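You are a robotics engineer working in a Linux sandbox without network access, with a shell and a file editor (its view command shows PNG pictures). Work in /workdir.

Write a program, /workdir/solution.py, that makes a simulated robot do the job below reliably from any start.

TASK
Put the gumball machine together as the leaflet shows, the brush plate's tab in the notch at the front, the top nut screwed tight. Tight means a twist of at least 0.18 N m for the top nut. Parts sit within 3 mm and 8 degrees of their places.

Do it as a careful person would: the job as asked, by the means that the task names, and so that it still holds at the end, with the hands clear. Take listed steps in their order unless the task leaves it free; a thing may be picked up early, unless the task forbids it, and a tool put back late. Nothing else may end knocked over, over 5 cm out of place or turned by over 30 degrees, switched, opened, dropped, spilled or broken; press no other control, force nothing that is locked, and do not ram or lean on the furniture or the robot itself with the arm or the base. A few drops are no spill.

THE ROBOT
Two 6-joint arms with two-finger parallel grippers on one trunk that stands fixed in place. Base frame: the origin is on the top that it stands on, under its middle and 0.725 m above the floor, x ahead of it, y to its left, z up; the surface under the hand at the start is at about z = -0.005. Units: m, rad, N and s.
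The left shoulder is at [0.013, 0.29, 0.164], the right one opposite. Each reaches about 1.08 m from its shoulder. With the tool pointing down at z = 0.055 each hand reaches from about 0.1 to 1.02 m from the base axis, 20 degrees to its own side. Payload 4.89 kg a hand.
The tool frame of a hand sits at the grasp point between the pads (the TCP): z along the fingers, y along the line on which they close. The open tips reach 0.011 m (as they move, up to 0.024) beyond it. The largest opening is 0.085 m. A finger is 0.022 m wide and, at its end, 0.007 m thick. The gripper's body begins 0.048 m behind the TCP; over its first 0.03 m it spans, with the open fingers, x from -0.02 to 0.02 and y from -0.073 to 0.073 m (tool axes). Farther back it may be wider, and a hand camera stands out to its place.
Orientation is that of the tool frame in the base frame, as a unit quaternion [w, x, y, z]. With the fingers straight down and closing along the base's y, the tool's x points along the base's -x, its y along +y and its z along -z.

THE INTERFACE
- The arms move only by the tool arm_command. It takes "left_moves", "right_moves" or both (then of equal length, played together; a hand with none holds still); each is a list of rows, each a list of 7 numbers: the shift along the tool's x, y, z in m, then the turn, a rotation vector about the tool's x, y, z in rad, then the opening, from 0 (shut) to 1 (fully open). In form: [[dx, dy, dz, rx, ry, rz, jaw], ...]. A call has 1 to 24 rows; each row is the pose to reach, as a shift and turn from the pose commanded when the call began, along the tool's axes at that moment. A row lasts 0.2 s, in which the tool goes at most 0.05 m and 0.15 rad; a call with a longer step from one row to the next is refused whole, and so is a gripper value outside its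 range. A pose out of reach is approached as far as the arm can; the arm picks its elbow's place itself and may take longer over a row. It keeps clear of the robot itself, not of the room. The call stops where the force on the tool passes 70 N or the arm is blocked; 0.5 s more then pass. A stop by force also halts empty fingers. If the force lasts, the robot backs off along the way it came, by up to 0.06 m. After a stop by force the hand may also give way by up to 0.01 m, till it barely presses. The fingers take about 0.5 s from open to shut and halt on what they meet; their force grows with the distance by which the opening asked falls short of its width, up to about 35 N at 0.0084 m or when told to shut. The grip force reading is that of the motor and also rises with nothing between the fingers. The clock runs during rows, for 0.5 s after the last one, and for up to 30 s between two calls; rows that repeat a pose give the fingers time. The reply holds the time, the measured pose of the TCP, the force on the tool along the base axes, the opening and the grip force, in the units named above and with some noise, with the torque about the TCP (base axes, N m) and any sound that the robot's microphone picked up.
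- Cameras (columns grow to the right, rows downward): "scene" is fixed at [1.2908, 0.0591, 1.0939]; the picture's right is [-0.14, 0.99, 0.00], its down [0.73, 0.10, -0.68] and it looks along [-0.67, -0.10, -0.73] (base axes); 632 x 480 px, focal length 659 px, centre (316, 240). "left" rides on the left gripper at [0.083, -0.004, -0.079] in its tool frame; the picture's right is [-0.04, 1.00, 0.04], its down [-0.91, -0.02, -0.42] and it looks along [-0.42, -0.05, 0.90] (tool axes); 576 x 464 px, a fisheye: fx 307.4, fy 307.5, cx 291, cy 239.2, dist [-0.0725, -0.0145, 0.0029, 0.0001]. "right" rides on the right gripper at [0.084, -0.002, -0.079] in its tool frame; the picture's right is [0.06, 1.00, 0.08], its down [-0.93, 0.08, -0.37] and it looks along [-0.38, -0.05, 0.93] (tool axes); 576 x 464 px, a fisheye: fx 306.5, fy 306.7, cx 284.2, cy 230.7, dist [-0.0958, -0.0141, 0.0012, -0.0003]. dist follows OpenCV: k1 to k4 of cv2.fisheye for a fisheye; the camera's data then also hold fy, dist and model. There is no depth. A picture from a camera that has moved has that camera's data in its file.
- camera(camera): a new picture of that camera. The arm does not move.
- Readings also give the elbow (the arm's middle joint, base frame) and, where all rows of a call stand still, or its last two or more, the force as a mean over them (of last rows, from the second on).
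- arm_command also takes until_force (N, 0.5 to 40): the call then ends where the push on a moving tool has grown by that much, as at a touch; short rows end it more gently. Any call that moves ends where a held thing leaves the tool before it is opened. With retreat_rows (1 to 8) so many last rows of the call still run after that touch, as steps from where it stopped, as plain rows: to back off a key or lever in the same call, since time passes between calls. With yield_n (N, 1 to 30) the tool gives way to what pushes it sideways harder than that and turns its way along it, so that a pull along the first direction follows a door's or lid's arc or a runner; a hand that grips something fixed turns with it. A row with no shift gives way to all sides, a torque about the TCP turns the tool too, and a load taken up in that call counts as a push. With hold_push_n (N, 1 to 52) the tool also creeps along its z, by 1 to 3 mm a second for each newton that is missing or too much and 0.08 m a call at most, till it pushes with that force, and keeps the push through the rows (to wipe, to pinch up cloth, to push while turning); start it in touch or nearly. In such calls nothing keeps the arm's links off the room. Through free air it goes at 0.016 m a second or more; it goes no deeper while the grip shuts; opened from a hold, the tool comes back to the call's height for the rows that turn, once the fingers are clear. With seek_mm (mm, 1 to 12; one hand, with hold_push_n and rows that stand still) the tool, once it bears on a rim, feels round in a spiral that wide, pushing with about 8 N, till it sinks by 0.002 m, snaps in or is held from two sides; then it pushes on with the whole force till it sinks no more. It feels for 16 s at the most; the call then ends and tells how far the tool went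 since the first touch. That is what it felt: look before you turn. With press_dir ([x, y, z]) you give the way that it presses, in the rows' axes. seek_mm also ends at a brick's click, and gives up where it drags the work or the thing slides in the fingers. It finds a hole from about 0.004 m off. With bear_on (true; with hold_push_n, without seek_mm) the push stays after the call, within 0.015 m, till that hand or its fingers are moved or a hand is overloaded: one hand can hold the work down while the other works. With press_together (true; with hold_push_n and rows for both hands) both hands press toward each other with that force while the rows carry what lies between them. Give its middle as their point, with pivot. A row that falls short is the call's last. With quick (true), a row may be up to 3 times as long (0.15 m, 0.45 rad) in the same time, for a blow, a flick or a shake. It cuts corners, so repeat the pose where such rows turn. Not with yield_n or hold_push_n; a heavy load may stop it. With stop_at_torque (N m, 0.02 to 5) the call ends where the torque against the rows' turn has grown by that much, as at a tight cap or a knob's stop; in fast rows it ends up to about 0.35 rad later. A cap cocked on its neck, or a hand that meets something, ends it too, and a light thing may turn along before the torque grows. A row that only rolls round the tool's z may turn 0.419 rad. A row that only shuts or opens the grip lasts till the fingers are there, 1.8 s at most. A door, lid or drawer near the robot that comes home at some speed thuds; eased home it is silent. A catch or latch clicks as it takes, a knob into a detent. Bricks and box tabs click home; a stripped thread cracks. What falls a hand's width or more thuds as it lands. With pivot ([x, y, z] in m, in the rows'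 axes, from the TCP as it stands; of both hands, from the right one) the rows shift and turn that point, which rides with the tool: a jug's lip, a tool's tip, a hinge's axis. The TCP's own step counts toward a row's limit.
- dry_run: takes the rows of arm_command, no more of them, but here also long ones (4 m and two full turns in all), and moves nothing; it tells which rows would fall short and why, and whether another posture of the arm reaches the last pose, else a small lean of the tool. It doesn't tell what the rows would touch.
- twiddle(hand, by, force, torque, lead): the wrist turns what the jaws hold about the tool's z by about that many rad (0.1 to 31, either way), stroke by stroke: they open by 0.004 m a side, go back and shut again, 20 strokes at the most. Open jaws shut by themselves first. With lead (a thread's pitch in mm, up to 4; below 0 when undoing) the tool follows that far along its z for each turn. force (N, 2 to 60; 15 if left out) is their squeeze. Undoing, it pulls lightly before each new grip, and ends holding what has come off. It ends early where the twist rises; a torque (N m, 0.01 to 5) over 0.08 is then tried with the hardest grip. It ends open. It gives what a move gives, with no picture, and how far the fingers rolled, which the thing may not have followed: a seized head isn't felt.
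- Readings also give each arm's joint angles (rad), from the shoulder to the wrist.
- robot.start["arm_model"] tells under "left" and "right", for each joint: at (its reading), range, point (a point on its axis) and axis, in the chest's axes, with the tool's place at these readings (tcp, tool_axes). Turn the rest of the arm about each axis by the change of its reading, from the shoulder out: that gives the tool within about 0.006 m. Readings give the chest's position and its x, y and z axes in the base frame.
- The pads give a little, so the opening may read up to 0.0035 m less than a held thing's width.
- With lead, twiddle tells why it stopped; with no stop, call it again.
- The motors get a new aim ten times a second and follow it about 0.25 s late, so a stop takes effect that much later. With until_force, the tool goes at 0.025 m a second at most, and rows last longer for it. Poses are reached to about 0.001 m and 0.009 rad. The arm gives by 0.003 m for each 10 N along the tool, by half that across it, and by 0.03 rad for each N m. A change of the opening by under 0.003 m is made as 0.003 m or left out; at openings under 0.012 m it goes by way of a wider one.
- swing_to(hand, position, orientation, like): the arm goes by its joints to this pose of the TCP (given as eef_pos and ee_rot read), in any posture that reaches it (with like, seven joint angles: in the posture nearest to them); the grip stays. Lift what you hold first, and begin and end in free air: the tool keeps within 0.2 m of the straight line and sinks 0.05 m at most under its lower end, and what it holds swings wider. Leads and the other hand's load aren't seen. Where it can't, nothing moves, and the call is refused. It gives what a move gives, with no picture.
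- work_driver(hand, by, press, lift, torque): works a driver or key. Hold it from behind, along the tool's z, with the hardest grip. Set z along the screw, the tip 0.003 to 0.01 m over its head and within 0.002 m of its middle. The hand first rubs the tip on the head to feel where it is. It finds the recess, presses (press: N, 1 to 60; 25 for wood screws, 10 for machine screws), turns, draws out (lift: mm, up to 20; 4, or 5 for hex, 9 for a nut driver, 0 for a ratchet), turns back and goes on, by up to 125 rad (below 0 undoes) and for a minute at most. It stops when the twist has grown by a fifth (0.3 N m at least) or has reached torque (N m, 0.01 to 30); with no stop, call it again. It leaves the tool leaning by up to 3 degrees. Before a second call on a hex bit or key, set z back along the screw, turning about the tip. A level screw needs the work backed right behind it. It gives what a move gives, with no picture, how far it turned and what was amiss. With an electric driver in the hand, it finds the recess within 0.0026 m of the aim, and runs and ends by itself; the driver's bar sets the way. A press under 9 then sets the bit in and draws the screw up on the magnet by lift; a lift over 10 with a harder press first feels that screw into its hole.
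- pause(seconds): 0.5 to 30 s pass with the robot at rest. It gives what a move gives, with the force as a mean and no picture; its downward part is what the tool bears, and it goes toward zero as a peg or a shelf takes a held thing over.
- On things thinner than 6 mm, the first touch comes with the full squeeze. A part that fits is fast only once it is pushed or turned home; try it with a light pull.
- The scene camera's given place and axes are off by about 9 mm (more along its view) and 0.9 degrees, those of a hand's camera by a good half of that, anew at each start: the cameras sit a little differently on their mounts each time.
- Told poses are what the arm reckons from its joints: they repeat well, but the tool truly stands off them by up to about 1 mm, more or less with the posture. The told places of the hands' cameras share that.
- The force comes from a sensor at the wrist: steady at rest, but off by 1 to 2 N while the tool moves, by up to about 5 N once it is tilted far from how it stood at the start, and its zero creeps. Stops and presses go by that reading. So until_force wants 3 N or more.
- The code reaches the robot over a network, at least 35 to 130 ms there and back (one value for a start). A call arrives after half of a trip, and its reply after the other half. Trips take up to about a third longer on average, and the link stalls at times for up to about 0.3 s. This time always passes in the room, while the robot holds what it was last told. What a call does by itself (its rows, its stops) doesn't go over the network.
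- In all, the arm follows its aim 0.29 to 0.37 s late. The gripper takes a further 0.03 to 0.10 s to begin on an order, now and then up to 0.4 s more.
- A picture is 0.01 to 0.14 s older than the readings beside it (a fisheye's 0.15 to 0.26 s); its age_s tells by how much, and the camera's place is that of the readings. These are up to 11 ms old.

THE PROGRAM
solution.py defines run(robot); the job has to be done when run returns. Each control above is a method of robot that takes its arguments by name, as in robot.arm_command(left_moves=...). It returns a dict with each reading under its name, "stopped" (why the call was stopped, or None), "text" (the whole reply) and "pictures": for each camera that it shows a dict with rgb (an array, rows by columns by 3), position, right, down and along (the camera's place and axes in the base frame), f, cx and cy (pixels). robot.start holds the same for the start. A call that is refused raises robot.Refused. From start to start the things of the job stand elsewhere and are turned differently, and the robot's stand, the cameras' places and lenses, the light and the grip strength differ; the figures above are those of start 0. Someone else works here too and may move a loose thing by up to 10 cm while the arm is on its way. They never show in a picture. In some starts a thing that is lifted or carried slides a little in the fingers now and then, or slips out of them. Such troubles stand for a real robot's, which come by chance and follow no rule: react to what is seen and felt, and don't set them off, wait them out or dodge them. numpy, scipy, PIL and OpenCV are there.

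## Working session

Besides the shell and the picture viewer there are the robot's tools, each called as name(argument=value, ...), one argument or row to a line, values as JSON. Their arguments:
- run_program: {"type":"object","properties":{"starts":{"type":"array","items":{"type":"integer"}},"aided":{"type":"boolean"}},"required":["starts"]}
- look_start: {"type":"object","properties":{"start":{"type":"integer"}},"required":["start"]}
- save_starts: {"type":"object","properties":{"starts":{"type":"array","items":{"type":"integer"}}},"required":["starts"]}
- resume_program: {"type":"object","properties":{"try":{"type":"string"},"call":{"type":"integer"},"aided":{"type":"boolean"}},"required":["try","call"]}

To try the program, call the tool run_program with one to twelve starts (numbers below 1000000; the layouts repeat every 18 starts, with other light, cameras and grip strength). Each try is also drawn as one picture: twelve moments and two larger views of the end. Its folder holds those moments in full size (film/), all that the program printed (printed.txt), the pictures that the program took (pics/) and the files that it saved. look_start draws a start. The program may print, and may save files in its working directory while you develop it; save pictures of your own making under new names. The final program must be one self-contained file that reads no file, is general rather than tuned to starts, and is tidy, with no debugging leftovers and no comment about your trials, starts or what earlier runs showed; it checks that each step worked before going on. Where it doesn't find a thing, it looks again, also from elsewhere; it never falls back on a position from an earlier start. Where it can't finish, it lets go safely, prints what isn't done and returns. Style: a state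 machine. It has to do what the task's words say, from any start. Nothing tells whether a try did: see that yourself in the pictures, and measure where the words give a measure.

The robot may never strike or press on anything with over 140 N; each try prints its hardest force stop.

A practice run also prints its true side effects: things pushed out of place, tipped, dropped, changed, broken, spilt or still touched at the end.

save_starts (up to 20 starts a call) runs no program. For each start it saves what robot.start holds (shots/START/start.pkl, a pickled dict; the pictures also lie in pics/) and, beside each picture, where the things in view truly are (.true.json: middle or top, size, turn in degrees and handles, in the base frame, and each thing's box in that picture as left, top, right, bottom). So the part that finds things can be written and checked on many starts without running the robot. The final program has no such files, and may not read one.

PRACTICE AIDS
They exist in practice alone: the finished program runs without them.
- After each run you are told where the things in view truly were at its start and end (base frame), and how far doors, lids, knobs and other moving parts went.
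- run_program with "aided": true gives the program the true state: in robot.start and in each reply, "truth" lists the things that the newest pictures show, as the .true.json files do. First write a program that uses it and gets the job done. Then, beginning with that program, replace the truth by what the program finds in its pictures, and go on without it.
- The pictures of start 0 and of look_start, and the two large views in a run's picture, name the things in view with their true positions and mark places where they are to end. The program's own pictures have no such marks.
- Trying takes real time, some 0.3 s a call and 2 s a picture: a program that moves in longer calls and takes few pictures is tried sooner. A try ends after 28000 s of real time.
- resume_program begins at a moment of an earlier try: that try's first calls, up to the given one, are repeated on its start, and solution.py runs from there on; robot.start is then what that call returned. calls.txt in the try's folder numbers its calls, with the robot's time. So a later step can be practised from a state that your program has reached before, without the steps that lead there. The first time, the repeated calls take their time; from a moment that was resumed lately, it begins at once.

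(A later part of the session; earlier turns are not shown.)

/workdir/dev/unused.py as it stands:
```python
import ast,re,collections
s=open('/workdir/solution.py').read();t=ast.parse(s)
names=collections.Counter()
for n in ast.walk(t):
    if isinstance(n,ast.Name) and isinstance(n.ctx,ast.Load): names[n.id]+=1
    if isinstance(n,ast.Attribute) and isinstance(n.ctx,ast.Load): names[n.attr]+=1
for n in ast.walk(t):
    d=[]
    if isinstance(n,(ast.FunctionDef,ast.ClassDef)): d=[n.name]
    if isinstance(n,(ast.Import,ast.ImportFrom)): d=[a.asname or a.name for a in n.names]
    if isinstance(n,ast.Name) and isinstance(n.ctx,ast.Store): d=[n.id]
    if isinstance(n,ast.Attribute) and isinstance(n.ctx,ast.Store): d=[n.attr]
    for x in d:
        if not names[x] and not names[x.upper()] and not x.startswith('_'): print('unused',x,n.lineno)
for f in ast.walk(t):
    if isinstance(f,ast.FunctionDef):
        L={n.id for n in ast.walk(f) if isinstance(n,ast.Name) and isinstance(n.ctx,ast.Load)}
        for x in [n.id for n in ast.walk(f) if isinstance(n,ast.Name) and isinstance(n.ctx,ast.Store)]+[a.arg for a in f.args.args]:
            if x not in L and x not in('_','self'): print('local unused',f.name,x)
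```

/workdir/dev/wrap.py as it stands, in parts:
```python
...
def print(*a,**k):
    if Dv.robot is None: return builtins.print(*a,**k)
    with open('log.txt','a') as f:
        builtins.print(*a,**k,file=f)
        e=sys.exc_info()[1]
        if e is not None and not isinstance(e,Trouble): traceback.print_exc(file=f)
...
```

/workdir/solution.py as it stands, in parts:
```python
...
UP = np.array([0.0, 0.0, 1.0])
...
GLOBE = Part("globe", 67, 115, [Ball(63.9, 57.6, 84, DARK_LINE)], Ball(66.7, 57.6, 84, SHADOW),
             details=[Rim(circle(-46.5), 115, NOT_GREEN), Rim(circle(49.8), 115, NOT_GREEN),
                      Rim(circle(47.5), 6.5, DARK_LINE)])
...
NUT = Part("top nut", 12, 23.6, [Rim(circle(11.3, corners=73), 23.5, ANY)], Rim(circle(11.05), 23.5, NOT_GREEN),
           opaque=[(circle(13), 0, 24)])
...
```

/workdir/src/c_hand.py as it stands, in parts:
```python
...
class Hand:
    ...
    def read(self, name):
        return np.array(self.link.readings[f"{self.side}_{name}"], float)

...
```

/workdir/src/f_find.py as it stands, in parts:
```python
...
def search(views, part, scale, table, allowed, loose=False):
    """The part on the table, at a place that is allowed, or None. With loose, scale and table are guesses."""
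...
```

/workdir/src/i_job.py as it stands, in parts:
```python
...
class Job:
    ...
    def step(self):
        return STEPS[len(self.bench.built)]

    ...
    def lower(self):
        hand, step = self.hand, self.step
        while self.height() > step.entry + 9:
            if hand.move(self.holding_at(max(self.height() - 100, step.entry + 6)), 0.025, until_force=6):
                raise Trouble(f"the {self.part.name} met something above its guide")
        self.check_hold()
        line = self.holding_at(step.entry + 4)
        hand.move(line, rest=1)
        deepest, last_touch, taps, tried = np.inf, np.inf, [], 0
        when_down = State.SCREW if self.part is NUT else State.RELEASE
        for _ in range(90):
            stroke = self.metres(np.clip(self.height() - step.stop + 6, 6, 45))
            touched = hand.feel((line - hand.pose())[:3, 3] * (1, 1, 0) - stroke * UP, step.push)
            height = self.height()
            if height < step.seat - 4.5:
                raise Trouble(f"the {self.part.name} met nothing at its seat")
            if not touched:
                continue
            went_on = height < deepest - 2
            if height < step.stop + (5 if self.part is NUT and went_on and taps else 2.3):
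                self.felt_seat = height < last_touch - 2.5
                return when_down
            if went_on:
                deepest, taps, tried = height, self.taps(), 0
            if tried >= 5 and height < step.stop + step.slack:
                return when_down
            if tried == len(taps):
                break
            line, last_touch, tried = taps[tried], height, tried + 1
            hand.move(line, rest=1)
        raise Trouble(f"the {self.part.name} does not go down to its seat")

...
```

```bash
cd /workdir && diff -r src bak/src_096; sed -n 270,322p runs/096_start780/calls.txt | cut -c1-120 | tr '\n' ';'; ls runs/096_start780/pics | sed -n '/^2[6-9]/p;/^3[0-3]/p' | tr '\n' ' '; cat dev/t_gh.py; grep -n "GLOBE" src/*.py | cut -c1-170
```

```text
diff -r src/i_job.py bak/src_096/i_job.py
158,160c158,159
<         tilts = [*np.outer((0, -8, 8), across), *np.outer((-4, 4) * (self.part is GLOBE), np.cross(across, UP))]
<         guesses = [replace(was, pose=shifted(turned(was.pose, tilt * DEG, pinch), -slide * UP))
<                    for slide in (0, 0.005, 0.011) for tilt in tilts]
---
>         guesses = [replace(was, pose=shifted(turned(was.pose, sag * DEG * across, pinch), -slide * UP))
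>                    for slide in (0, 0.005, 0.011) for sag in (0, -8, 8)]
270 572.6 s arm_command;271 572.8 s camera;272 574.0 s arm_command;273 575.4 s arm_command;274 575.5 s camera;275 580.6 s arm_command;276 584.9 s arm_command;277 585.1 s camera;278 586.6 s arm_command;279 587.8 s arm_command;280 587.9 s camera;281 593.0 s arm_command;282 595.6 s arm_command;283 595.7 s camera;284 597.2 s arm_command;285 598.8 s arm_command;286 600.0 s arm_command;287 601.3 s arm_command;288 602.5 s arm_command;289 604.0 s arm_command;290 605.2 s arm_command;291 606.6 s arm_command;292 607.8 s arm_command;293 609.2 s arm_command;294 610.4 s arm_command;295 611.9 s arm_command;296 613.0 s arm_command;297 614.5 s arm_command;298 615.6 s arm_command;299 617.0 s arm_command;300 618.2 s arm_command;301 619.6 s arm_command;302 620.8 s arm_command;303 622.3 s arm_command;304 623.4 s arm_command;305 625.0 s arm_command;306 626.2 s arm_command;307 627.6 s arm_command;308 628.7 s arm_command;309 630.1 s arm_command;310 631.2 s arm_command;311 632.7 s arm_command;312 633.8 s arm_command;313 635.2 s arm_command;314 636.4 s arm_command;315 637.9 s arm_command;316 638.8 s arm_command;317 640.2 s arm_command;318 641.8 s arm_command;319 643.4 s arm_command;320 643.5 s camera;321 645.8 s arm_command;322 645.9 s camera;260_right.json 260_right.png 263_right.json 263_right.png 265_right.json 265_right.png 267_right.json 267_right.png 269_right.json 269_right.png 274_right.json 274_right.png 277_right.json 277_right.png 285_right.json 285_right.png 288_left.json 288_left.png 291_left.json 291_left.png 293_left.json 293_left.png 296_right.json 296_right.png 298_right.json 298_right.png 300_right.json 300_right.png 304_right.json 304_right.png 306_right.json 306_right.png 311_right.json 311_right.png 314_right.json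 314_right.png 317_right.json 317_right.png 320_right.json 320_right.png 324_right.json 324_right.png import sys;A=sys.argv[1:];sys.argv=['x']
exec(open('/workdir/dev/pics.py').read())
Thing.fitted=_fit;Job.check_hold=_ch
def setup(s):
    j=s['job'];b=j.bench;b.link.readings=s['ref']['readings'];t=b.things.pop(GLOBE);h=j.hand
    h.load=replace(t,pose=inverse(h.pose())@t.pose);v=s['ref']['view']
    t=j.free_fit(t,v,j.grip_point());h.load=replace(t,pose=inverse(h.pose())@t.pose)
    j.fit_error=inverse(j.free_fit(t,v,j.grip_point()).pose)@t.pose
    return j
def errs(j,t,p):
    y=j.hand.pose()[:3,1]*j.grip.side;return np.array([np.cross(y,UP),y,UP])@(p['centre']-t.middle)*1e3
if A:
  E=[]
  for f in sorted(glob.glob('/tmp/gh_*.pkl'))[int(A[0])::2]:
    s=undump(f);j=setup(s);out=[];worst=0
    for p in s['pics']:
        j.bench.link.readings=p['readings'];j.look=lambda:p['view']
        try: j.check_hold();ok=''
        except Trouble: ok='!!'
        t=j.hand.carried();e=errs(j,t,p)
        if p['st'] in('LOWER','X'): worst=max(worst,length(e[:2]),abs(e[2])/2.5);E.append(e)
        out.append('%s%s%d a%.0f(%.0f,%.0f,%.0f)t%.0f/%.0f'%(ok,p['st'][0],p['i'],t.agreement*100,*e,tilt_of(t.pose)/DEG,p['tall']/2.9))
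    if worst>2.5 or '!!' in ''.join(out): print(s['run'][:3]+s['run'][-4:],*out,flush=True)
  E=np.array(E);print(len(E),'mean',E.mean(0).round(2),'rms',np.sqrt((E**2).mean(0)).round(2))
src/e_parts.py:200:GLOBE = Part("globe", 67, 115, [Ball(63.9, 57.6, 84, DARK_LINE)], Ball(66.7, 57.6, 84, SHADOW),
src/e_parts.py:213:LYING_GLOBE = Part("globe", 76, 115,
src/e_parts.py:214:                   GLOBE.features + [Lip(circle(49.5), 57.6 + 57.1 * end, GLASS, end) for end in (1, -1)],
src/e_parts.py:231:          GLOBE: [LYING_GLOBE], LID: [UPTURNED_LID], NUT: [LYING_NUT, LEANING_NUT, UPTURNED_NUT]}
src/e_parts.py:242:    rocks = part is LYING_GLOBE or part.droop > 0
src/f_find.py:76:    if part is LYING_GLOBE:
src/f_find.py:95:    best, least, count = None, 0.45 if part is LYING_GLOBE else 0.5, 4 if part is LYING_GLOBE or part.droop else 10
src/g_bench.py:7:PARTS = (WHEEL, PLATE, SLEEVE, GASKET, GLOBE, LID, NUT)
src/g_bench.py:206:                views.append(self.look_at(spots.pop(0), 0.36 if {BASE, GLOBE}.isdisjoint(missing) else 0.46))
src/g_bench.py:235:        self.find(GLOBE, views)
src/g_bench.py:239:        self.hunt([GLOBE, WHEEL, LID, GASKET, SLEEVE, PLATE, NUT], self.overview, self.things[BASE].position)
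src/h_grips.py:37:    Step(GLOBE, ((42, -1), FROM_ABOVE), 4, 48.3, 104, COLLAR_TOP, 77.7, 77.7, slack=11, proud=9, depth=15.5),
src/h_grips.py:167:    tops = {LYING_GLOBE: np.outer((1, -1), thing.pose[:3, 2]),
src/i_job.py:158:        tilts = [*np.outer((0, -8, 8), across), *np.outer((-4, 4) * (self.part is GLOBE), np.cross(across, UP))]
src/i_job.py:165:        if self.part in (SLEEVE, GLOBE):
src/i_job.py:171:        least = {GLOBE: 0.2, NUT: 0.3}.get(self.part, 0.35)
src/i_job.py:210:            vague = was.part in (LYING_GLOBE, LYING_NUT, LEANING_NUT)   # one view can't better what two have told
src/i_job.py:247:        if part is GLOBE:                       # the pads tilt it as they shut
src/i_job.py:489:        heights = np.arange(0, {GASKET: 25, GLOBE: 18}.get(self.part, 12), 3.5)
src/i_job.py:493:        turns = 0.05 * np.diag([self.part not in (GLOBE, NUT)] * 2 + [bool(self.part.period)])
```

```bash
cd /workdir && python - <<'E'
import glob,re
for f in sorted(glob.glob('runs/0[6-9]*/log.txt')):
    L=open(f).read().split('\n');on=False;hs=[]
    for l in L:
        if l.startswith('[call'):
            if on and hs: print(f[5:17],len(hs),' '.join(hs[:20]),'->',l.split('] ')[1])
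            on='] 4 LOWER' in l;hs=[]
        elif on and 'feel' in l:
            m=re.search(r'feel (\w+) h ([0-9.]+)',l)
            if m: hs.append(m[2]+('' if m[1]=='True' else '*'))
E
```

```text
063_start302 1 78.3 -> 4 RELEASE
063_start303 1 78.3 -> 4 RELEASE
063_start310 1 78.4 -> 4 RELEASE
063_start313 1 77.9 -> 4 RELEASE
064_start401 1 78.8 -> 4 RELEASE
064_start402 7 80.7 80.6 81.5 80.5 80.8 81.1 80.6 -> 4 RELEASE
064_start403 1 77.6 -> 4 RELEASE
064_start405 1 78.3 -> 4 RELEASE
064_start407 1 77.8 -> 4 RELEASE
064_start408 21 93.7 93.8 93.6 93.7 93.6 93.7 93.8 93.6 93.2 93.5 93.6 93.7 93.2 93.5 93.7 93.4 93.7 93.4 93.5 93.4 -> 4 RELEASE
064_start409 1 78.7 -> 4 RELEASE
064_start410 1 78.7 -> 4 RELEASE
064_start411 1 78.0 -> 4 RELEASE
064_start412 1 77.7 -> 4 RELEASE
066_start500 1 77.9 -> 4 RELEASE
066_start501 7 81.4 81.6 80.7 81.0 80.9 80.9 80.7 -> 4 RELEASE
066_start502 1 78.4 -> 4 RELEASE
066_start503 1 77.7 -> 4 RELEASE
066_start504 29 92.9 92.9 93.3 93.2 93.1 93.1 92.7 93.4 93.2 93.4 93.2 93.1 92.9 92.9 92.2 93.0 92.8 92.8 93.2 92.8 -> 4 RELEASE
066_start505 1 78.1 -> 4 RELEASE
066_start506 7 80.9 80.4 80.5 80.3 80.4 80.6 80.8 -> 4 RELEASE
066_start507 1 77.8 -> 4 RELEASE
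066_start509 1 78.3 -> 4 RELEASE
066_start510 1 78.2 -> 4 RELEASE
066_start511 12 96.5 96.5 96.4 96.4 96.0 82.3 82.5 82.3 82.5 82.6 82.6 82.2 -> 4 RELEASE
074_start620 1 78.0 -> 4 RELEASE
076_start612 1 77.9 -> 4 RELEASE
076_start613 1 78.8 -> 4 RELEASE
076_start615 1 77.8 -> 4 RELEASE
076_start620 1 78.6 -> 4 RELEASE
076_start621 1 78.8 -> 4 RELEASE
076_start638 1 77.7 -> 4 RELEASE
078_start620 1 80.0 -> 4 RELEASE
078_start638 1 77.4 -> 4 RELEASE
078_start656 1 78.0 -> 4 RELEASE
080_start692 16 94.5 93.2 93.5 93.0 93.2 93.3 92.9 92.7 93.0 92.7 93.2 93.0 92.6 92.7 92.1 77.8 -> 4 RELEASE
080_start696 32 94.1 94.6 94.3 93.9 93.6 94.0 94.5 94.1 93.8 93.7 93.7 94.1 94.1 93.9 94.1 94.2 94.3 93.8 94.1 93.8 -> 4 RETRY
080_start696 32 95.6 95.5 96.0 95.6 95.9 95.9 94.9 94.9 95.0 95.7 95.8 95.5 95.7 94.6 94.5 94.4 94.3 95.2 95.6 95.4 -> 4 RECOVER
080_start697 1 78.6 -> 4 RELEASE
080_start698 7 83.5 83.7 84.3 84.5 83.7 83.3 83.4 -> 4 RELEASE
080_start699 32 93.2 92.9 93.1 93.3 93.3 92.9 93.2 93.1 93.2 93.2 93.3 93.2 92.8 92.9 93.1 92.9 92.8 93.0 92.8 93.1 -> 4 RETRY
080_start699 7 82.0 81.9 81.9 81.8 81.9 82.1 82.0 -> 4 RELEASE
080_start700 1 77.7 -> 4 RELEASE
080_start701 1 78.0 -> 4 RELEASE
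080_start702 1 78.3 -> 4 RELEASE
080_start703 1 78.1 -> 4 RELEASE
080_start704 1 78.0 -> 4 RELEASE
080_start705 1 77.7 -> 4 RELEASE
080_start706 12 92.4 92.4 92.7 92.6 92.7 92.4 92.1 92.7 92.4 92.9 92.6 77.6 -> 4 RELEASE
082_start696 1 79.8 -> 4 RELEASE
082_start707 3 83.5 83.4 78.5 -> 4 RELEASE
082_start708 1 77.8 -> 4 RELEASE
082_start709 1 77.9 -> 4 RELEASE
082_start710 1 78.1 -> 4 RELEASE
082_start711 1 76.0 -> 4 RELEASE
082_start712 1 76.5 -> 4 RELEASE
082_start713 1 77.9 -> 4 RELEASE
082_start714 1 74.9 -> 4 RELEASE
082_start715 1 77.0 -> 4 RELEASE
082_start716 1 77.4 -> 4 RELEASE
082_start717 1 72.1* -> 4 RETRY
082_start717 1 76.6 -> 4 RELEASE
084_start728 8 92.9 93.1 92.7 92.7 93.0 92.8 92.7 77.8 -> 4 RELEASE
084_start735 1 79.9 -> 4 RELEASE
084_start736 1 78.4 -> 4 RELEASE
086_start703 1 77.3 -> 4 RELEASE
086_start716 6 81.2 81.0 81.4 81.1 81.5 80.7 -> 4 RELEASE
086_start728 1 78.1 -> 4 RELEASE
086_start736 2 83.5 77.9 -> 4 RELEASE
086_start738 1 76.9 -> 4 RELEASE
086_start739 1 77.2 -> 4 RELEASE
086_start740 1 78.1 -> 4 RELEASE
086_start741 1 77.8 -> 4 RELEASE
086_start742 6 80.7 80.8 81.1 81.1 80.7 80.8 -> 4 RELEASE
086_start743 1 76.1 -> 4 RELEASE
086_start744 1 77.6 -> 4 RELEASE
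086_start745 2 93.4 78.2 -> 4 RELEASE
088_start746 6 91.9 92.1 92.2 92.0 92.2 77.2 -> 4 RELEASE
088_start749 7 83.5 81.1 81.2 81.8 80.8 80.6 80.7 -> 4 RELEASE
088_start753 1 78.4 -> 4 RELEASE
088_start757 1 78.2 -> 4 RELEASE
089_start758 1 78.9 -> 4 RELEASE
089_start759 6 80.7 80.7 80.9 81.4 81.5 81.1 -> 4 RELEASE
089_start761 1 76.8 -> 4 RELEASE
089_start762 1 79.7 -> 4 RELEASE
089_start763 1 77.5 -> 4 RELEASE
089_start764 1 76.8 -> 4 RELEASE
089_start765 1 77.6 -> 4 RELEASE
089_start766 9 96.0 95.8 95.9 82.3 81.9 82.5 81.8 82.0 81.9 -> 4 RELEASE
089_start767 1 77.0 -> 4 RELEASE
089_start768 1 76.4 -> 4 RELEASE
089_start769 6 83.0 82.9 82.9 83.1 82.9 83.3 -> 4 RELEASE
```

```bash
cd /workdir && python - <<'E'
import glob,re,collections
stop=[70.3,82,98,91,77.7,186,222];slack=[12,3.5,14,0,11,5,3.5];C=collections.Counter()
for f in sorted(glob.glob('runs/0[5-9]*/log.txt')):
    L=open(f).read().split('\n');on=None;hs=[]
    for l in L:
        if l.startswith('[call'):
            if on is not None and hs and ('RELEASE' in l or 'SCREW' in l):
                C[on,'all']+=1
                if hs[-1]>stop[on]+2.3:
                    C[on,'slack']+=1
                    safe=any(h<p-2.5 and h<stop[on]+slack[on] for p,h in zip([1e9]+hs,hs))
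                    if not safe: print(f[5:17],on,hs)
            m=re.search(r'\] (\d) LOWER',l);on=int(m[1]) if m else None;hs=[]
        elif on is not None and 'feel' in l:
            m=re.search(r'feel True h ([0-9.]+)',l)
            if m: hs.append(float(m[1]))
print(sorted(C.items()))
E
for r in 097 098 099; do echo $r; grep -o "right_eef_pos: [^]]*]" runs/${r}_start780/printed.txt | head -2; grep "'globe'" runs/${r}_start780/printed.txt | head -2; tail -3 runs/${r}_start780/calls.txt; done; cat runs/100_start780/solution.py | tail -12; tail -3 runs/100_start780/calls.txt
```

```text
066_start504 6 [229.8, 229.8, 229.8, 229.6, 229.6, 229.5, 229.5, 229.4, 229.5, 229.5, 229.1, 229.4, 229.5, 229.3, 229.2, 229.1, 229.1, 229.1, 229.2, 229.2, 229.1, 228.4, 225.6]
084_start736 6 [231.8, 231.7, 231.5, 231.6, 231.7, 231.5, 231.6, 231.5, 231.5, 231.4, 231.2, 231.7, 231.5, 230.7, 230.3, 231.0, 231.3, 231.2, 231.0, 230.8, 231.0, 231.0, 231.0, 231.0, 231.2, 231.2, 226.5]
[((0, 'all'), 94), ((0, 'slack'), 3), ((1, 'all'), 93), ((1, 'slack'), 1), ((2, 'all'), 93), ((2, 'slack'), 3), ((3, 'all'), 94), ((4, 'all'), 88), ((4, 'slack'), 12), ((5, 'all'), 88), ((6, 'all'), 89), ((6, 'slack'), 5)]
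097
right_eef_pos: [0.5696, -0.1894, 0.2322]
right_eef_pos: [0.5696, -0.1894, 0.2322]
{'name': 'globe', 'centre': [0.611, -0.18, 0.148], 'size': [0.134, 0.134, 0.115], 'yaw': -23.0, 'foot_top_z': [0.08, 0.215]}
286 599.0 s camera
287 599.1 s camera
288 600.3 s pause
098
right_eef_pos: [0.5685, -0.1879, 0.2284]
right_eef_pos: [0.5682, -0.188, 0.2282]
{'name': 'globe', 'centre': [0.613, -0.175, 0.147], 'size': [0.134, 0.134, 0.115], 'yaw': -23.0, 'foot_top_z': [0.086, 0.208]}
316 638.0 s camera
317 638.2 s camera
318 639.3 s pause
099
right_eef_pos: [0.5697, -0.1889, 0.2396]
{'name': 'globe', 'centre': [0.611, -0.178, 0.155], 'size': [0.134, 0.134, 0.115], 'yaw': -23.0, 'foot_top_z': [0.087, 0.223]}
284 595.9 s camera
285 596.1 s camera
286 597.2 s pause
def run(robot):
    print([l for l in robot.start['text'].split('\n') if 'right_' in l or 'stopped' in l])
    r=robot.camera(camera='scene')
    for t in r['truth']:
        if any(n in t['name'] for n in ('globe','gasket','wheel','plate','sleeve')): print({k:v for k,v in t.items() if k in('name','centre','foot_top_z','yaw','size')})
    robot.camera(camera='right')
    r=robot.pause(seconds=.5)
    print([l for l in r['text'].split('\n') if 'right_' in l or 'stopped' in l])
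285 597.4 s camera
286 597.6 s camera
287 598.8 s pause
```

```bash
cd /workdir && python - <<'E'
p='src/i_job.py'
s=open(p).read()
def rep(a,b):
    global s
    assert s.count(a)==1,a
    s=s.replace(a,b)
rep("""        deepest, last_touch, taps, tried = np.inf, np.inf, [], 0
""","""        deepest, last_touch, taps, tried, guided = np.inf, np.inf, [], 0, False
""")
rep("""            went_on = height < deepest - 2
            if height < step.stop + (5 if self.part is NUT and went_on and taps else 2.3):
                self.felt_seat = height < last_touch - 2.5
                return when_down
            if went_on:
                deepest, taps, tried = height, self.taps(), 0
            if tried >= 5 and height < step.stop + step.slack:
                return when_down
""","""            went_on, dropped = height < deepest - 2, height < last_touch - 2.5
            if height < step.stop + (5 if self.part is NUT and went_on and taps else 2.3):
                self.felt_seat = dropped
                return when_down
            if went_on:
                deepest, taps, tried = height, self.taps(), 0
            guided = (guided or dropped) and height < step.stop + step.slack    # what only creeps down tips on a rim
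            if guided and tried >= 5:
                return when_down
""")
rep("""        tilts = [*np.outer((0, -8, 8), across), *np.outer((-4, 4) * (self.part is GLOBE), np.cross(across, UP))]
""","""        tilts = [sag * across for sag in (0, -8, 8)]
        if self.part is GLOBE:
            tilts += [roll * np.cross(across, UP) for roll in (-4, 4)]
""")
open(p,'w').write(s)
E
cat src/*.py > solution.py; python dev/unused.py; awk 'length>120' solution.py; grep -c GLEAD solution.py; wc -l solution.py; python -c "import solution"
```

```text
local unused edges eye
0
2574 solution.py
```

```bash
cd /workdir && python - <<'E'
p='src/i_job.py'
s=open(p).read()
a="""            guided = (guided or dropped) and height < step.stop + step.slack    # what only creeps down tips on a rim
            if guided and tried >= 5:
                return when_down
"""
b="""            if height < step.stop + step.slack:
                guided = guided or dropped      # a part that only creeps down is tipping on a rim
                if guided and tried >= 5:
                    return when_down
"""
assert s.count(a)==1
open(p,'w').write(s.replace(a,b))
E
cat src/*.py > solution.py; python dev/unused.py; awk 'length>120' solution.py; wc -l solution.py; python -c "import solution"; diff solution.py bak/solution_096.py; df -h /workdir | tail -1
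```

```text
local unused edges eye
2575 solution.py
2131,2135c2131,2132
<         tilts = [sag * across for sag in (0, -8, 8)]
<         if self.part is GLOBE:
<             tilts += [roll * np.cross(across, UP) for roll in (-4, 4)]
<         guesses = [replace(was, pose=shifted(turned(was.pose, tilt * DEG, pinch), -slide * UP))
<                    for slide in (0, 0.005, 0.011) for tilt in tilts]
---
>         guesses = [replace(was, pose=shifted(turned(was.pose, sag * DEG * across, pinch), -slide * UP))
>                    for slide in (0, 0.005, 0.011) for sag in (0, -8, 8)]
2383c2380
<         deepest, last_touch, taps, tried, guided = np.inf, np.inf, [], 0, False
---
>         deepest, last_touch, taps, tried = np.inf, np.inf, [], 0
2393c2390
<             went_on, dropped = height < deepest - 2, height < last_touch - 2.5
---
>             went_on = height < deepest - 2
2395c2392
<                 self.felt_seat = dropped
---
>                 self.felt_seat = height < last_touch - 2.5
2399,2402c2396,2397
<             if height < step.stop + step.slack:
<                 guided = guided or dropped      # a part that only creeps down is tipping on a rim
<                 if guided and tried >= 5:
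<                     return when_down
---
>             if tried >= 5 and height < step.stop + step.slack:
>                 return when_down
/dev/vda        252G   35G   47G  43% /
```

run_program(
  starts=[782,783,784,785,786,787,788,789,790,791,792,793],
)

```text
start 782: the program ran to its end; ended at 829 s after 340 calls; force stops 0; side effects: none; picture: runs/102_start782/film.png
truly, at the start (base frame, m): candy wheel middle [0.16, 0.651, 0.004], turned -121.0 degrees; brush plate middle [0.198, 0.315, -0.001], turned -176.0 degrees; rod sleeve middle [0.257, 0.852, 0.031], turned -130.0 degrees; gasket middle [0.159, 0.846, -0.006], turned -106.0 degrees; globe middle [0.158, 0.148, 0.049], turned -172.0 degrees; gumball machine lid middle [0.34, 0.686, 0.006], turned 154.0 degrees; top nut middle [0.342, 0.241, 0.002], turned 68.0 degrees; thumb nut middle [0.404, -0.049, 0.004], turned 157.0 degrees; thumb nut middle [0.415, -0.099, 0.004], turned -180.0 degrees; thumb nut middle [0.406, -0.164, 0.004], turned 179.0 degrees; leaflet middle [0.593, -0.246, 0.122], turned -91.0 degrees; scrap tray middle [0.241, -0.058, 0.004], turned -83.0 degrees; clamp plate middle [0.404, -0.273, -0.002], turned -91.0 degrees
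truly, at the end (base frame, m): candy wheel middle [0.265, 0.474, 0.077], turned -111.0 degrees; brush plate middle [0.25, 0.48, 0.083], turned -112.0 degrees; rod sleeve middle [0.264, 0.473, 0.133], turned -146.0 degrees; gasket middle [0.265, 0.474, 0.067], turned -108.0 degrees; globe middle [0.264, 0.473, 0.129], turned -84.0 degrees; gumball machine lid middle [0.264, 0.474, 0.198], turned 139.0 degrees; top nut middle [0.264, 0.474, 0.226], turned -61.0 degrees; leaflet middle [0.593, -0.246, 0.122], turned -91.0 degrees; thumb nut middle [0.406, -0.164, 0.004], turned 179.0 degrees; thumb nut middle [0.415, -0.099, 0.004], turned -180.0 degrees; gumball machine base middle [0.258, 0.476, 0.107], turned -112.0 degrees; clamp plate middle [0.404, -0.273, -0.002], turned -91.0 degrees; thumb nut middle [0.404, -0.049, 0.004], turned 157.0 degrees
the gumball machine is put together

start 783: the program ran to its end; ended at 852 s after 345 calls; force stops 0; side effects: none; picture: runs/102_start783/film.png
truly, at the start (base frame, m): candy wheel middle [0.321, -0.019, 0.006], turned -38.0 degrees; brush plate middle [0.539, -0.08, 0.0], turned 128.0 degrees; rod sleeve middle [0.531, -0.503, 0.035], turned 107.0 degrees; gasket middle [0.701, -0.483, -0.005], turned 106.0 degrees; globe middle [0.203, 0.046, 0.054], turned 154.0 degrees; gumball machine lid middle [0.552, -0.335, 0.008], turned -60.0 degrees; top nut middle [0.26, -0.27, 0.004], turned 37.0 degrees; leaflet middle [0.394, -0.552, 0.118], turned 133.0 degrees; gumball machine base middle [0.408, -0.214, 0.115], turned 140.0 degrees
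truly, at the end (base frame, m): candy wheel middle [0.405, -0.22, 0.083], turned -101.0 degrees; brush plate middle [0.416, -0.207, 0.089], turned 140.0 degrees; rod sleeve middle [0.405, -0.22, 0.142], turned 143.0 degrees; gasket middle [0.405, -0.22, 0.072], turned 136.0 degrees; globe middle [0.404, -0.22, 0.139], turned 109.0 degrees; gumball machine lid middle [0.405, -0.22, 0.211], turned -48.0 degrees; top nut middle [0.404, -0.219, 0.241], turned -63.0 degrees; scrap tray middle [0.071, 0.189, 0.004], turned 122.0 degrees
the gumball machine is put together

start 784: the program ran to its end; ended at 1313 s after 580 calls; force stops 0; side effects: none; picture: runs/102_start784/film.png
truly, at the start (base frame, m): candy wheel middle [0.824, -0.325, 0.015], turned -128.0 degrees; brush plate middle [0.696, 0.003, 0.009], turned -176.0 degrees; rod sleeve middle [0.416, -0.477, 0.045], turned -154.0 degrees; gasket middle [0.637, -0.533, 0.004], turned -130.0 degrees; globe middle [0.738, 0.166, 0.065], turned 2.0 degrees; gumball machine lid middle [0.581, -0.351, 0.017], turned -46.0 degrees; top nut middle [0.466, 0.051, 0.013], turned -118.0 degrees; gumball machine base middle [0.623, -0.164, 0.129], turned 32.0 degrees; thumb nut middle [0.502, 0.376, 0.013], turned -6.0 degrees; leaflet middle [0.274, -0.419, 0.135], turned 86.0 degrees; scrap tray middle [0.66, 0.365, 0.012], turned 94.0 degrees; thumb nut middle [0.507, 0.458, 0.013], turned 39.0 degrees
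truly, at the end (base frame, m): candy wheel middle [0.62, -0.157, 0.096], turned 151.0 degrees; brush plate middle [0.63, -0.172, 0.103], turned 33.0 degrees; rod sleeve middle [0.621, -0.157, 0.158], turned -116.0 degrees; gasket middle [0.621, -0.156, 0.084], turned -121.0 degrees; globe middle [0.62, -0.157, 0.154], turned -20.0 degrees; gumball machine lid middle [0.621, -0.157, 0.23], turned 23.0 degrees; top nut middle [0.621, -0.156, 0.261], turned 176.0 degrees; leaflet middle [0.274, -0.419, 0.135], turned 86.0 degrees
SET_DOWN: the candy wheel slipped out of the fingers
LOWER: the brush plate does not go down to its seat
CARRY: the lid slipped out of the fingers
CARRY: the top nut slipped out of the fingers
the gumball machine is put together

start 785: the program ran to its end; ended at 1031 s after 426 calls; force stops 0; side effects: none; picture: runs/102_start785/film.png
truly, at the start (base frame, m): candy wheel middle [0.785, -0.389, 0.013], turned 82.0 degrees; brush plate middle [0.716, -0.132, 0.007], turned 140.0 degrees; rod sleeve middle [0.678, -0.449, 0.041], turned -48.0 degrees; gasket middle [0.583, -0.579, 0.002], turned -88.0 degrees; globe middle [0.623, 0.093, 0.06], turned 6.0 degrees; gumball machine lid middle [0.539, -0.447, 0.015], turned 3.0 degrees; top nut middle [0.619, -0.14, 0.011], turned 78.0 degrees; gumball machine base middle [0.598, -0.25, 0.121], turned 89.0 degrees; thumb nut middle [0.502, 0.285, 0.012], turned 11.0 degrees; leaflet middle [0.288, -0.438, 0.133], turned 94.0 degrees
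truly, at the end (base frame, m): candy wheel middle [0.592, -0.25, 0.089], turned -30.0 degrees; brush plate middle [0.609, -0.25, 0.096], turned 89.0 degrees; rod sleeve middle [0.591, -0.25, 0.149], turned -70.0 degrees; gasket middle [0.592, -0.249, 0.079], turned -67.0 degrees; globe middle [0.59, -0.25, 0.145], turned -32.0 degrees; gumball machine lid middle [0.592, -0.25, 0.217], turned 31.0 degrees; top nut middle [0.592, -0.25, 0.247], turned -111.0 degrees; leaflet middle [0.288, -0.438, 0.133], turned 94.0 degrees; gumball machine base middle [0.598, -0.25, 0.121], turned 89.0 degrees
the gumball machine is put together

start 786: the program ran to its end; ended at 1394 s after 514 calls; force stops 0; side effects: none; picture: runs/102_start786/film.png
truly, at the start (base frame, m): candy wheel middle [0.253, 0.481, 0.013], turned 106.0 degrees; brush plate middle [0.22, 0.115, 0.008], turned -93.0 degrees; rod sleeve middle [0.36, 0.407, 0.04], turned 86.0 degrees; gasket middle [0.245, 0.655, 0.003], turned -143.0 degrees; globe middle [0.198, -0.024, 0.057], turned 178.0 degrees; gumball machine lid middle [0.42, 0.256, 0.015], turned 175.0 degrees; top nut middle [0.319, 0.195, 0.011], turned -151.0 degrees; thumb nut middle [0.41, -0.24, 0.012], turned 148.0 degrees; leaflet middle [0.562, 0.599, 0.141], turned -85.0 degrees; thumb nut middle [0.43, -0.293, 0.012], turned -171.0 degrees; gumball machine base middle [0.274, 0.303, 0.114], turned -79.0 degrees
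truly, at the end (base frame, m): candy wheel middle [0.281, 0.304, 0.085], turned 41.0 degrees; brush plate middle [0.265, 0.301, 0.091], turned -79.0 degrees; rod sleeve middle [0.281, 0.303, 0.14], turned 52.0 degrees; gasket middle [0.28, 0.304, 0.075], turned 142.0 degrees; globe middle [0.279, 0.303, 0.137], turned -120.0 degrees; gumball machine lid middle [0.28, 0.303, 0.204], turned 179.0 degrees; top nut middle [0.28, 0.304, 0.231], turned 119.0 degrees
the top nut is not where it was
APPROACH: not found: top nut
the gumball machine is put together

start 787: the program ran to its end; ended at 901 s after 353 calls; force stops 0; side effects: none; picture: runs/102_start787/film.png
truly, at the start (base frame, m): candy wheel middle [0.84, -0.054, 0.011], turned -133.0 degrees; brush plate middle [0.806, 0.057, 0.006], turned -89.0 degrees; rod sleeve middle [0.821, -0.338, 0.037], turned 127.0 degrees; gasket middle [0.727, -0.433, 0.001], turned 24.0 degrees; globe middle [0.634, 0.244, 0.055], turned 49.0 degrees; gumball machine lid middle [0.613, -0.285, 0.013], turned -1.0 degrees; top nut middle [0.642, 0.066, 0.009], turned 135.0 degrees; thumb nut middle [0.438, 0.446, 0.011], turned 8.0 degrees; gumball machine base middle [0.653, -0.078, 0.111], turned 82.0 degrees; leaflet middle [0.403, -0.401, 0.132], turned 92.0 degrees; scrap tray middle [0.653, 0.456, 0.009], turned 71.0 degrees; thumb nut middle [0.449, 0.501, 0.011], turned -36.0 degrees
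truly, at the end (base frame, m): candy wheel middle [0.648, -0.076, 0.082], turned 82.0 degrees; brush plate middle [0.663, -0.078, 0.088], turned 82.0 degrees; rod sleeve middle [0.648, -0.076, 0.136], turned 148.0 degrees; gasket middle [0.648, -0.077, 0.072], turned 52.0 degrees; globe middle [0.647, -0.076, 0.133], turned 27.0 degrees; gumball machine lid middle [0.647, -0.076, 0.2], turned 21.0 degrees; top nut middle [0.647, -0.077, 0.227], turned 179.0 degrees; leaflet middle [0.403, -0.401, 0.132], turned 92.0 degrees
the gumball machine is put together

start 788: the program ran to its end; ended at 857 s after 350 calls; force stops 0; side effects: none; picture: runs/102_start788/film.png
truly, at the start (base frame, m): candy wheel middle [0.132, -0.277, 0.008], turned 150.0 degrees; brush plate middle [0.231, -0.104, 0.002], turned 4.0 degrees; rod sleeve middle [0.258, -0.392, 0.037], turned 134.0 degrees; gasket middle [0.413, -0.405, -0.003], turned 110.0 degrees; globe middle [0.175, 0.106, 0.056], turned 54.0 degrees; gumball machine lid middle [0.565, -0.251, 0.01], turned -44.0 degrees; top nut middle [0.149, -0.125, 0.006], turned 37.0 degrees; leaflet middle [0.272, -0.649, 0.132], turned 132.0 degrees; gumball machine base middle [0.321, -0.209, 0.118], turned 130.0 degrees
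truly, at the end (base frame, m): candy wheel middle [0.317, -0.213, 0.085], turned 9.0 degrees; brush plate middle [0.329, -0.203, 0.092], turned 129.0 degrees; rod sleeve middle [0.316, -0.214, 0.145], turned 179.0 degrees; gasket middle [0.317, -0.213, 0.074], turned 148.0 degrees; globe middle [0.316, -0.214, 0.142], turned 2.0 degrees; gumball machine lid middle [0.316, -0.214, 0.215], turned -36.0 degrees; top nut middle [0.316, -0.213, 0.245], turned -160.0 degrees
the gumball machine is put together

start 789: the program ran to its end; ended at 1072 s after 443 calls; force stops 0; side effects: none; picture: runs/102_start789/film.png
truly, at the start (base frame, m): candy wheel middle [0.435, 0.321, 0.011], turned -13.0 degrees; brush plate middle [0.187, 0.288, 0.005], turned -14.0 degrees; rod sleeve middle [0.295, 0.557, 0.04], turned 67.0 degrees; gasket middle [0.397, 0.773, 0.0], turned -30.0 degrees; globe middle [0.282, 0.103, 0.059], turned -64.0 degrees; gumball machine lid middle [0.451, 0.548, 0.013], turned 163.0 degrees; top nut middle [0.424, 0.236, 0.009], turned 136.0 degrees; thumb nut middle [0.417, -0.15, 0.009], turned -151.0 degrees; thumb nut middle [0.398, -0.195, 0.009], turned -155.0 degrees; scrap tray middle [0.279, -0.144, 0.008], turned -100.0 degrees; thumb nut middle [0.398, -0.267, 0.009], turned 141.0 degrees; leaflet middle [0.58, -0.354, 0.134], turned -95.0 degrees
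truly, at the end (base frame, m): candy wheel middle [0.313, 0.412, 0.089], turned 8.0 degrees; brush plate middle [0.298, 0.42, 0.096], turned -115.0 degrees; rod sleeve middle [0.313, 0.413, 0.149], turned 48.0 degrees; gasket middle [0.312, 0.413, 0.078], turned -53.0 degrees; globe middle [0.313, 0.412, 0.146], turned -6.0 degrees; gumball machine lid middle [0.314, 0.413, 0.219], turned 156.0 degrees; top nut middle [0.313, 0.413, 0.249], turned 75.0 degrees; gumball machine base middle [0.307, 0.416, 0.121], turned -115.0 degrees; scrap tray middle [0.279, -0.144, 0.008], turned -100.0 degrees; thumb nut middle [0.417, -0.15, 0.009], turned -151.0 degrees; thumb nut middle [0.398, -0.195, 0.009], turned -155.0 degrees
LOWER: the globe met something above its guide
GRASP: the top nut has slid in the fingers
the gumball machine is put together

start 790: the program ran to its end; ended at 795 s after 351 calls; force stops 0; side effects: none; picture: runs/102_start790/film.png
truly, at the start (base frame, m): candy wheel middle [0.376, -0.098, 0.009], turned -7.0 degrees; brush plate middle [0.398, 0.164, 0.004], turned 96.0 degrees; rod sleeve middle [0.367, -0.206, 0.035], turned 161.0 degrees; gasket middle [0.037, -0.227, 0.0], turned -45.0 degrees; globe middle [0.446, 0.365, 0.052], turned 10.0 degrees; gumball machine lid middle [0.136, -0.067, 0.011], turned -130.0 degrees; top nut middle [0.294, 0.284, 0.008], turned -19.0 degrees; scrap tray middle [0.608, 0.502, 0.009], turned 51.0 degrees; thumb nut middle [0.492, 0.564, 0.009], turned -38.0 degrees; thumb nut middle [0.533, 0.607, 0.009], turned -83.0 degrees; gumball machine base middle [0.275, 0.063, 0.108], turned 24.0 degrees; thumb nut middle [0.571, 0.662, 0.009], turned -35.0 degrees
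truly, at the end (base frame, m): candy wheel middle [0.274, 0.068, 0.079], turned 24.0 degrees; brush plate middle [0.279, 0.054, 0.085], turned 23.0 degrees; rod sleeve middle [0.273, 0.068, 0.132], turned -161.0 degrees; gasket middle [0.272, 0.068, 0.069], turned -80.0 degrees; globe middle [0.273, 0.068, 0.129], turned 0.0 degrees; gumball machine lid middle [0.274, 0.068, 0.194], turned -117.0 degrees; top nut middle [0.273, 0.068, 0.221], turned -53.0 degrees; gumball machine base middle [0.275, 0.062, 0.108], turned 24.0 degrees; leaflet middle [-0.176, 0.061, 0.132], turned 51.0 degrees
the gumball machine is put together

start 791: the program ran to its end; ended at 1613 s after 587 calls; force stops 0; side effects: none; picture: runs/102_start791/film.png
truly, at the start (base frame, m): candy wheel middle [0.595, -0.124, 0.01], turned 39.0 degrees; brush plate middle [0.726, -0.482, 0.005], turned 22.0 degrees; rod sleeve middle [0.789, -0.344, 0.037], turned -48.0 degrees; gasket middle [0.581, -0.643, 0.0], turned 141.0 degrees; globe middle [0.738, 0.021, 0.055], turned 100.0 degrees; gumball machine lid middle [0.563, -0.411, 0.012], turned -4.0 degrees; top nut middle [0.47, -0.192, 0.008], turned 87.0 degrees; thumb nut middle [0.509, 0.271, 0.01], turned -10.0 degrees; gumball machine base middle [0.616, -0.273, 0.112], turned 140.0 degrees; thumb nut middle [0.507, 0.326, 0.01], turned -59.0 degrees; scrap tray middle [0.698, 0.272, 0.008], turned 81.0 degrees; leaflet middle [0.3, -0.435, 0.121], turned 93.0 degrees; thumb nut middle [0.526, 0.388, 0.01], turned 21.0 degrees
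truly, at the end (base frame, m): candy wheel middle [0.612, -0.277, 0.082], turned 20.0 degrees; brush plate middle [0.622, -0.264, 0.088], turned 141.0 degrees; rod sleeve middle [0.612, -0.277, 0.138], turned -30.0 degrees; gasket middle [0.613, -0.278, 0.072], turned 180.0 degrees; globe middle [0.611, -0.277, 0.134], turned 76.0 degrees; gumball machine lid middle [0.611, -0.278, 0.202], turned 11.0 degrees; top nut middle [0.188, -0.296, 0.009], turned 146.0 degrees; leaflet middle [0.293, 0.484, 0.121], turned 84.0 degrees; thumb nut middle [0.507, 0.326, 0.01], turned -59.0 degrees; thumb nut middle [0.526, 0.388, 0.01], turned 21.0 degrees; thumb nut middle [0.509, 0.271, 0.01], turned -10.0 degrees; clamp plate middle [0.526, 0.489, 0.004], turned 85.0 degrees
LOWER: the rod sleeve met nothing at its seat
AIM: the rod sleeve does not show in the fingers
CARRY: the top nut slipped out of the fingers
SEEK: not found: top nut
SEEK: not found: top nut
SEEK: not found: top nut
SEEK: not found: top nut
not fitted: top nut

start 792: the program ran to its end; ended at 900 s after 393 calls; force stops 0; side effects: none; picture: runs/102_start792/film.png
truly, at the start (base frame, m): candy wheel middle [0.52, -0.192, 0.009], turned 179.0 degrees; brush plate middle [0.373, 0.004, 0.003], turned 74.0 degrees; rod sleeve middle [0.24, -0.238, 0.036], turned -81.0 degrees; gasket middle [0.639, -0.306, -0.001], turned -49.0 degrees; globe middle [0.166, 0.175, 0.053], turned -151.0 degrees; gumball machine lid middle [0.489, -0.347, 0.011], turned -23.0 degrees; top nut middle [0.21, -0.124, 0.007], turned 105.0 degrees; leaflet middle [0.356, -0.508, 0.123], turned 146.0 degrees; gumball machine base middle [0.324, -0.137, 0.111], turned -175.0 degrees
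truly, at the end (base frame, m): candy wheel middle [0.325, -0.144, 0.081], turned -176.0 degrees; brush plate middle [0.324, -0.127, 0.087], turned -173.0 degrees; rod sleeve middle [0.325, -0.143, 0.136], turned -64.0 degrees; gasket middle [0.326, -0.144, 0.071], turned -21.0 degrees; globe middle [0.324, -0.143, 0.133], turned 167.0 degrees; gumball machine lid middle [0.325, -0.144, 0.201], turned 10.0 degrees; top nut middle [0.325, -0.143, 0.228], turned -43.0 degrees
the gumball machine is put together

start 793: the program ran to its end; ended at 840 s after 349 calls; force stops 0; side effects: none; picture: runs/102_start793/film.png
truly, at the start (base frame, m): candy wheel middle [0.226, -0.279, 0.009], turned 146.0 degrees; brush plate middle [0.273, -0.051, 0.004], turned 157.0 degrees; rod sleeve middle [0.496, -0.221, 0.037], turned 144.0 degrees; gasket middle [0.762, -0.349, -0.001], turned 98.0 degrees; globe middle [0.175, 0.133, 0.056], turned 65.0 degrees; gumball machine lid middle [0.462, -0.427, 0.011], turned 150.0 degrees; top nut middle [0.147, -0.052, 0.007], turned 162.0 degrees; leaflet middle [0.337, -0.601, 0.118], turned 130.0 degrees; gumball machine base middle [0.345, -0.166, 0.116], turned 121.0 degrees
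truly, at the end (base frame, m): candy wheel middle [0.34, -0.169, 0.085], turned 121.0 degrees; brush plate middle [0.354, -0.16, 0.091], turned 120.0 degrees; rod sleeve middle [0.339, -0.17, 0.143], turned 159.0 degrees; gasket middle [0.34, -0.17, 0.074], turned 112.0 degrees; globe middle [0.34, -0.17, 0.139], turned 20.0 degrees; gumball machine lid middle [0.34, -0.169, 0.21], turned -165.0 degrees; top nut middle [0.339, -0.169, 0.239], turned -106.0 degrees; gumball machine base middle [0.345, -0.166, 0.116], turned 121.0 degrees
the gumball machine is put together
```

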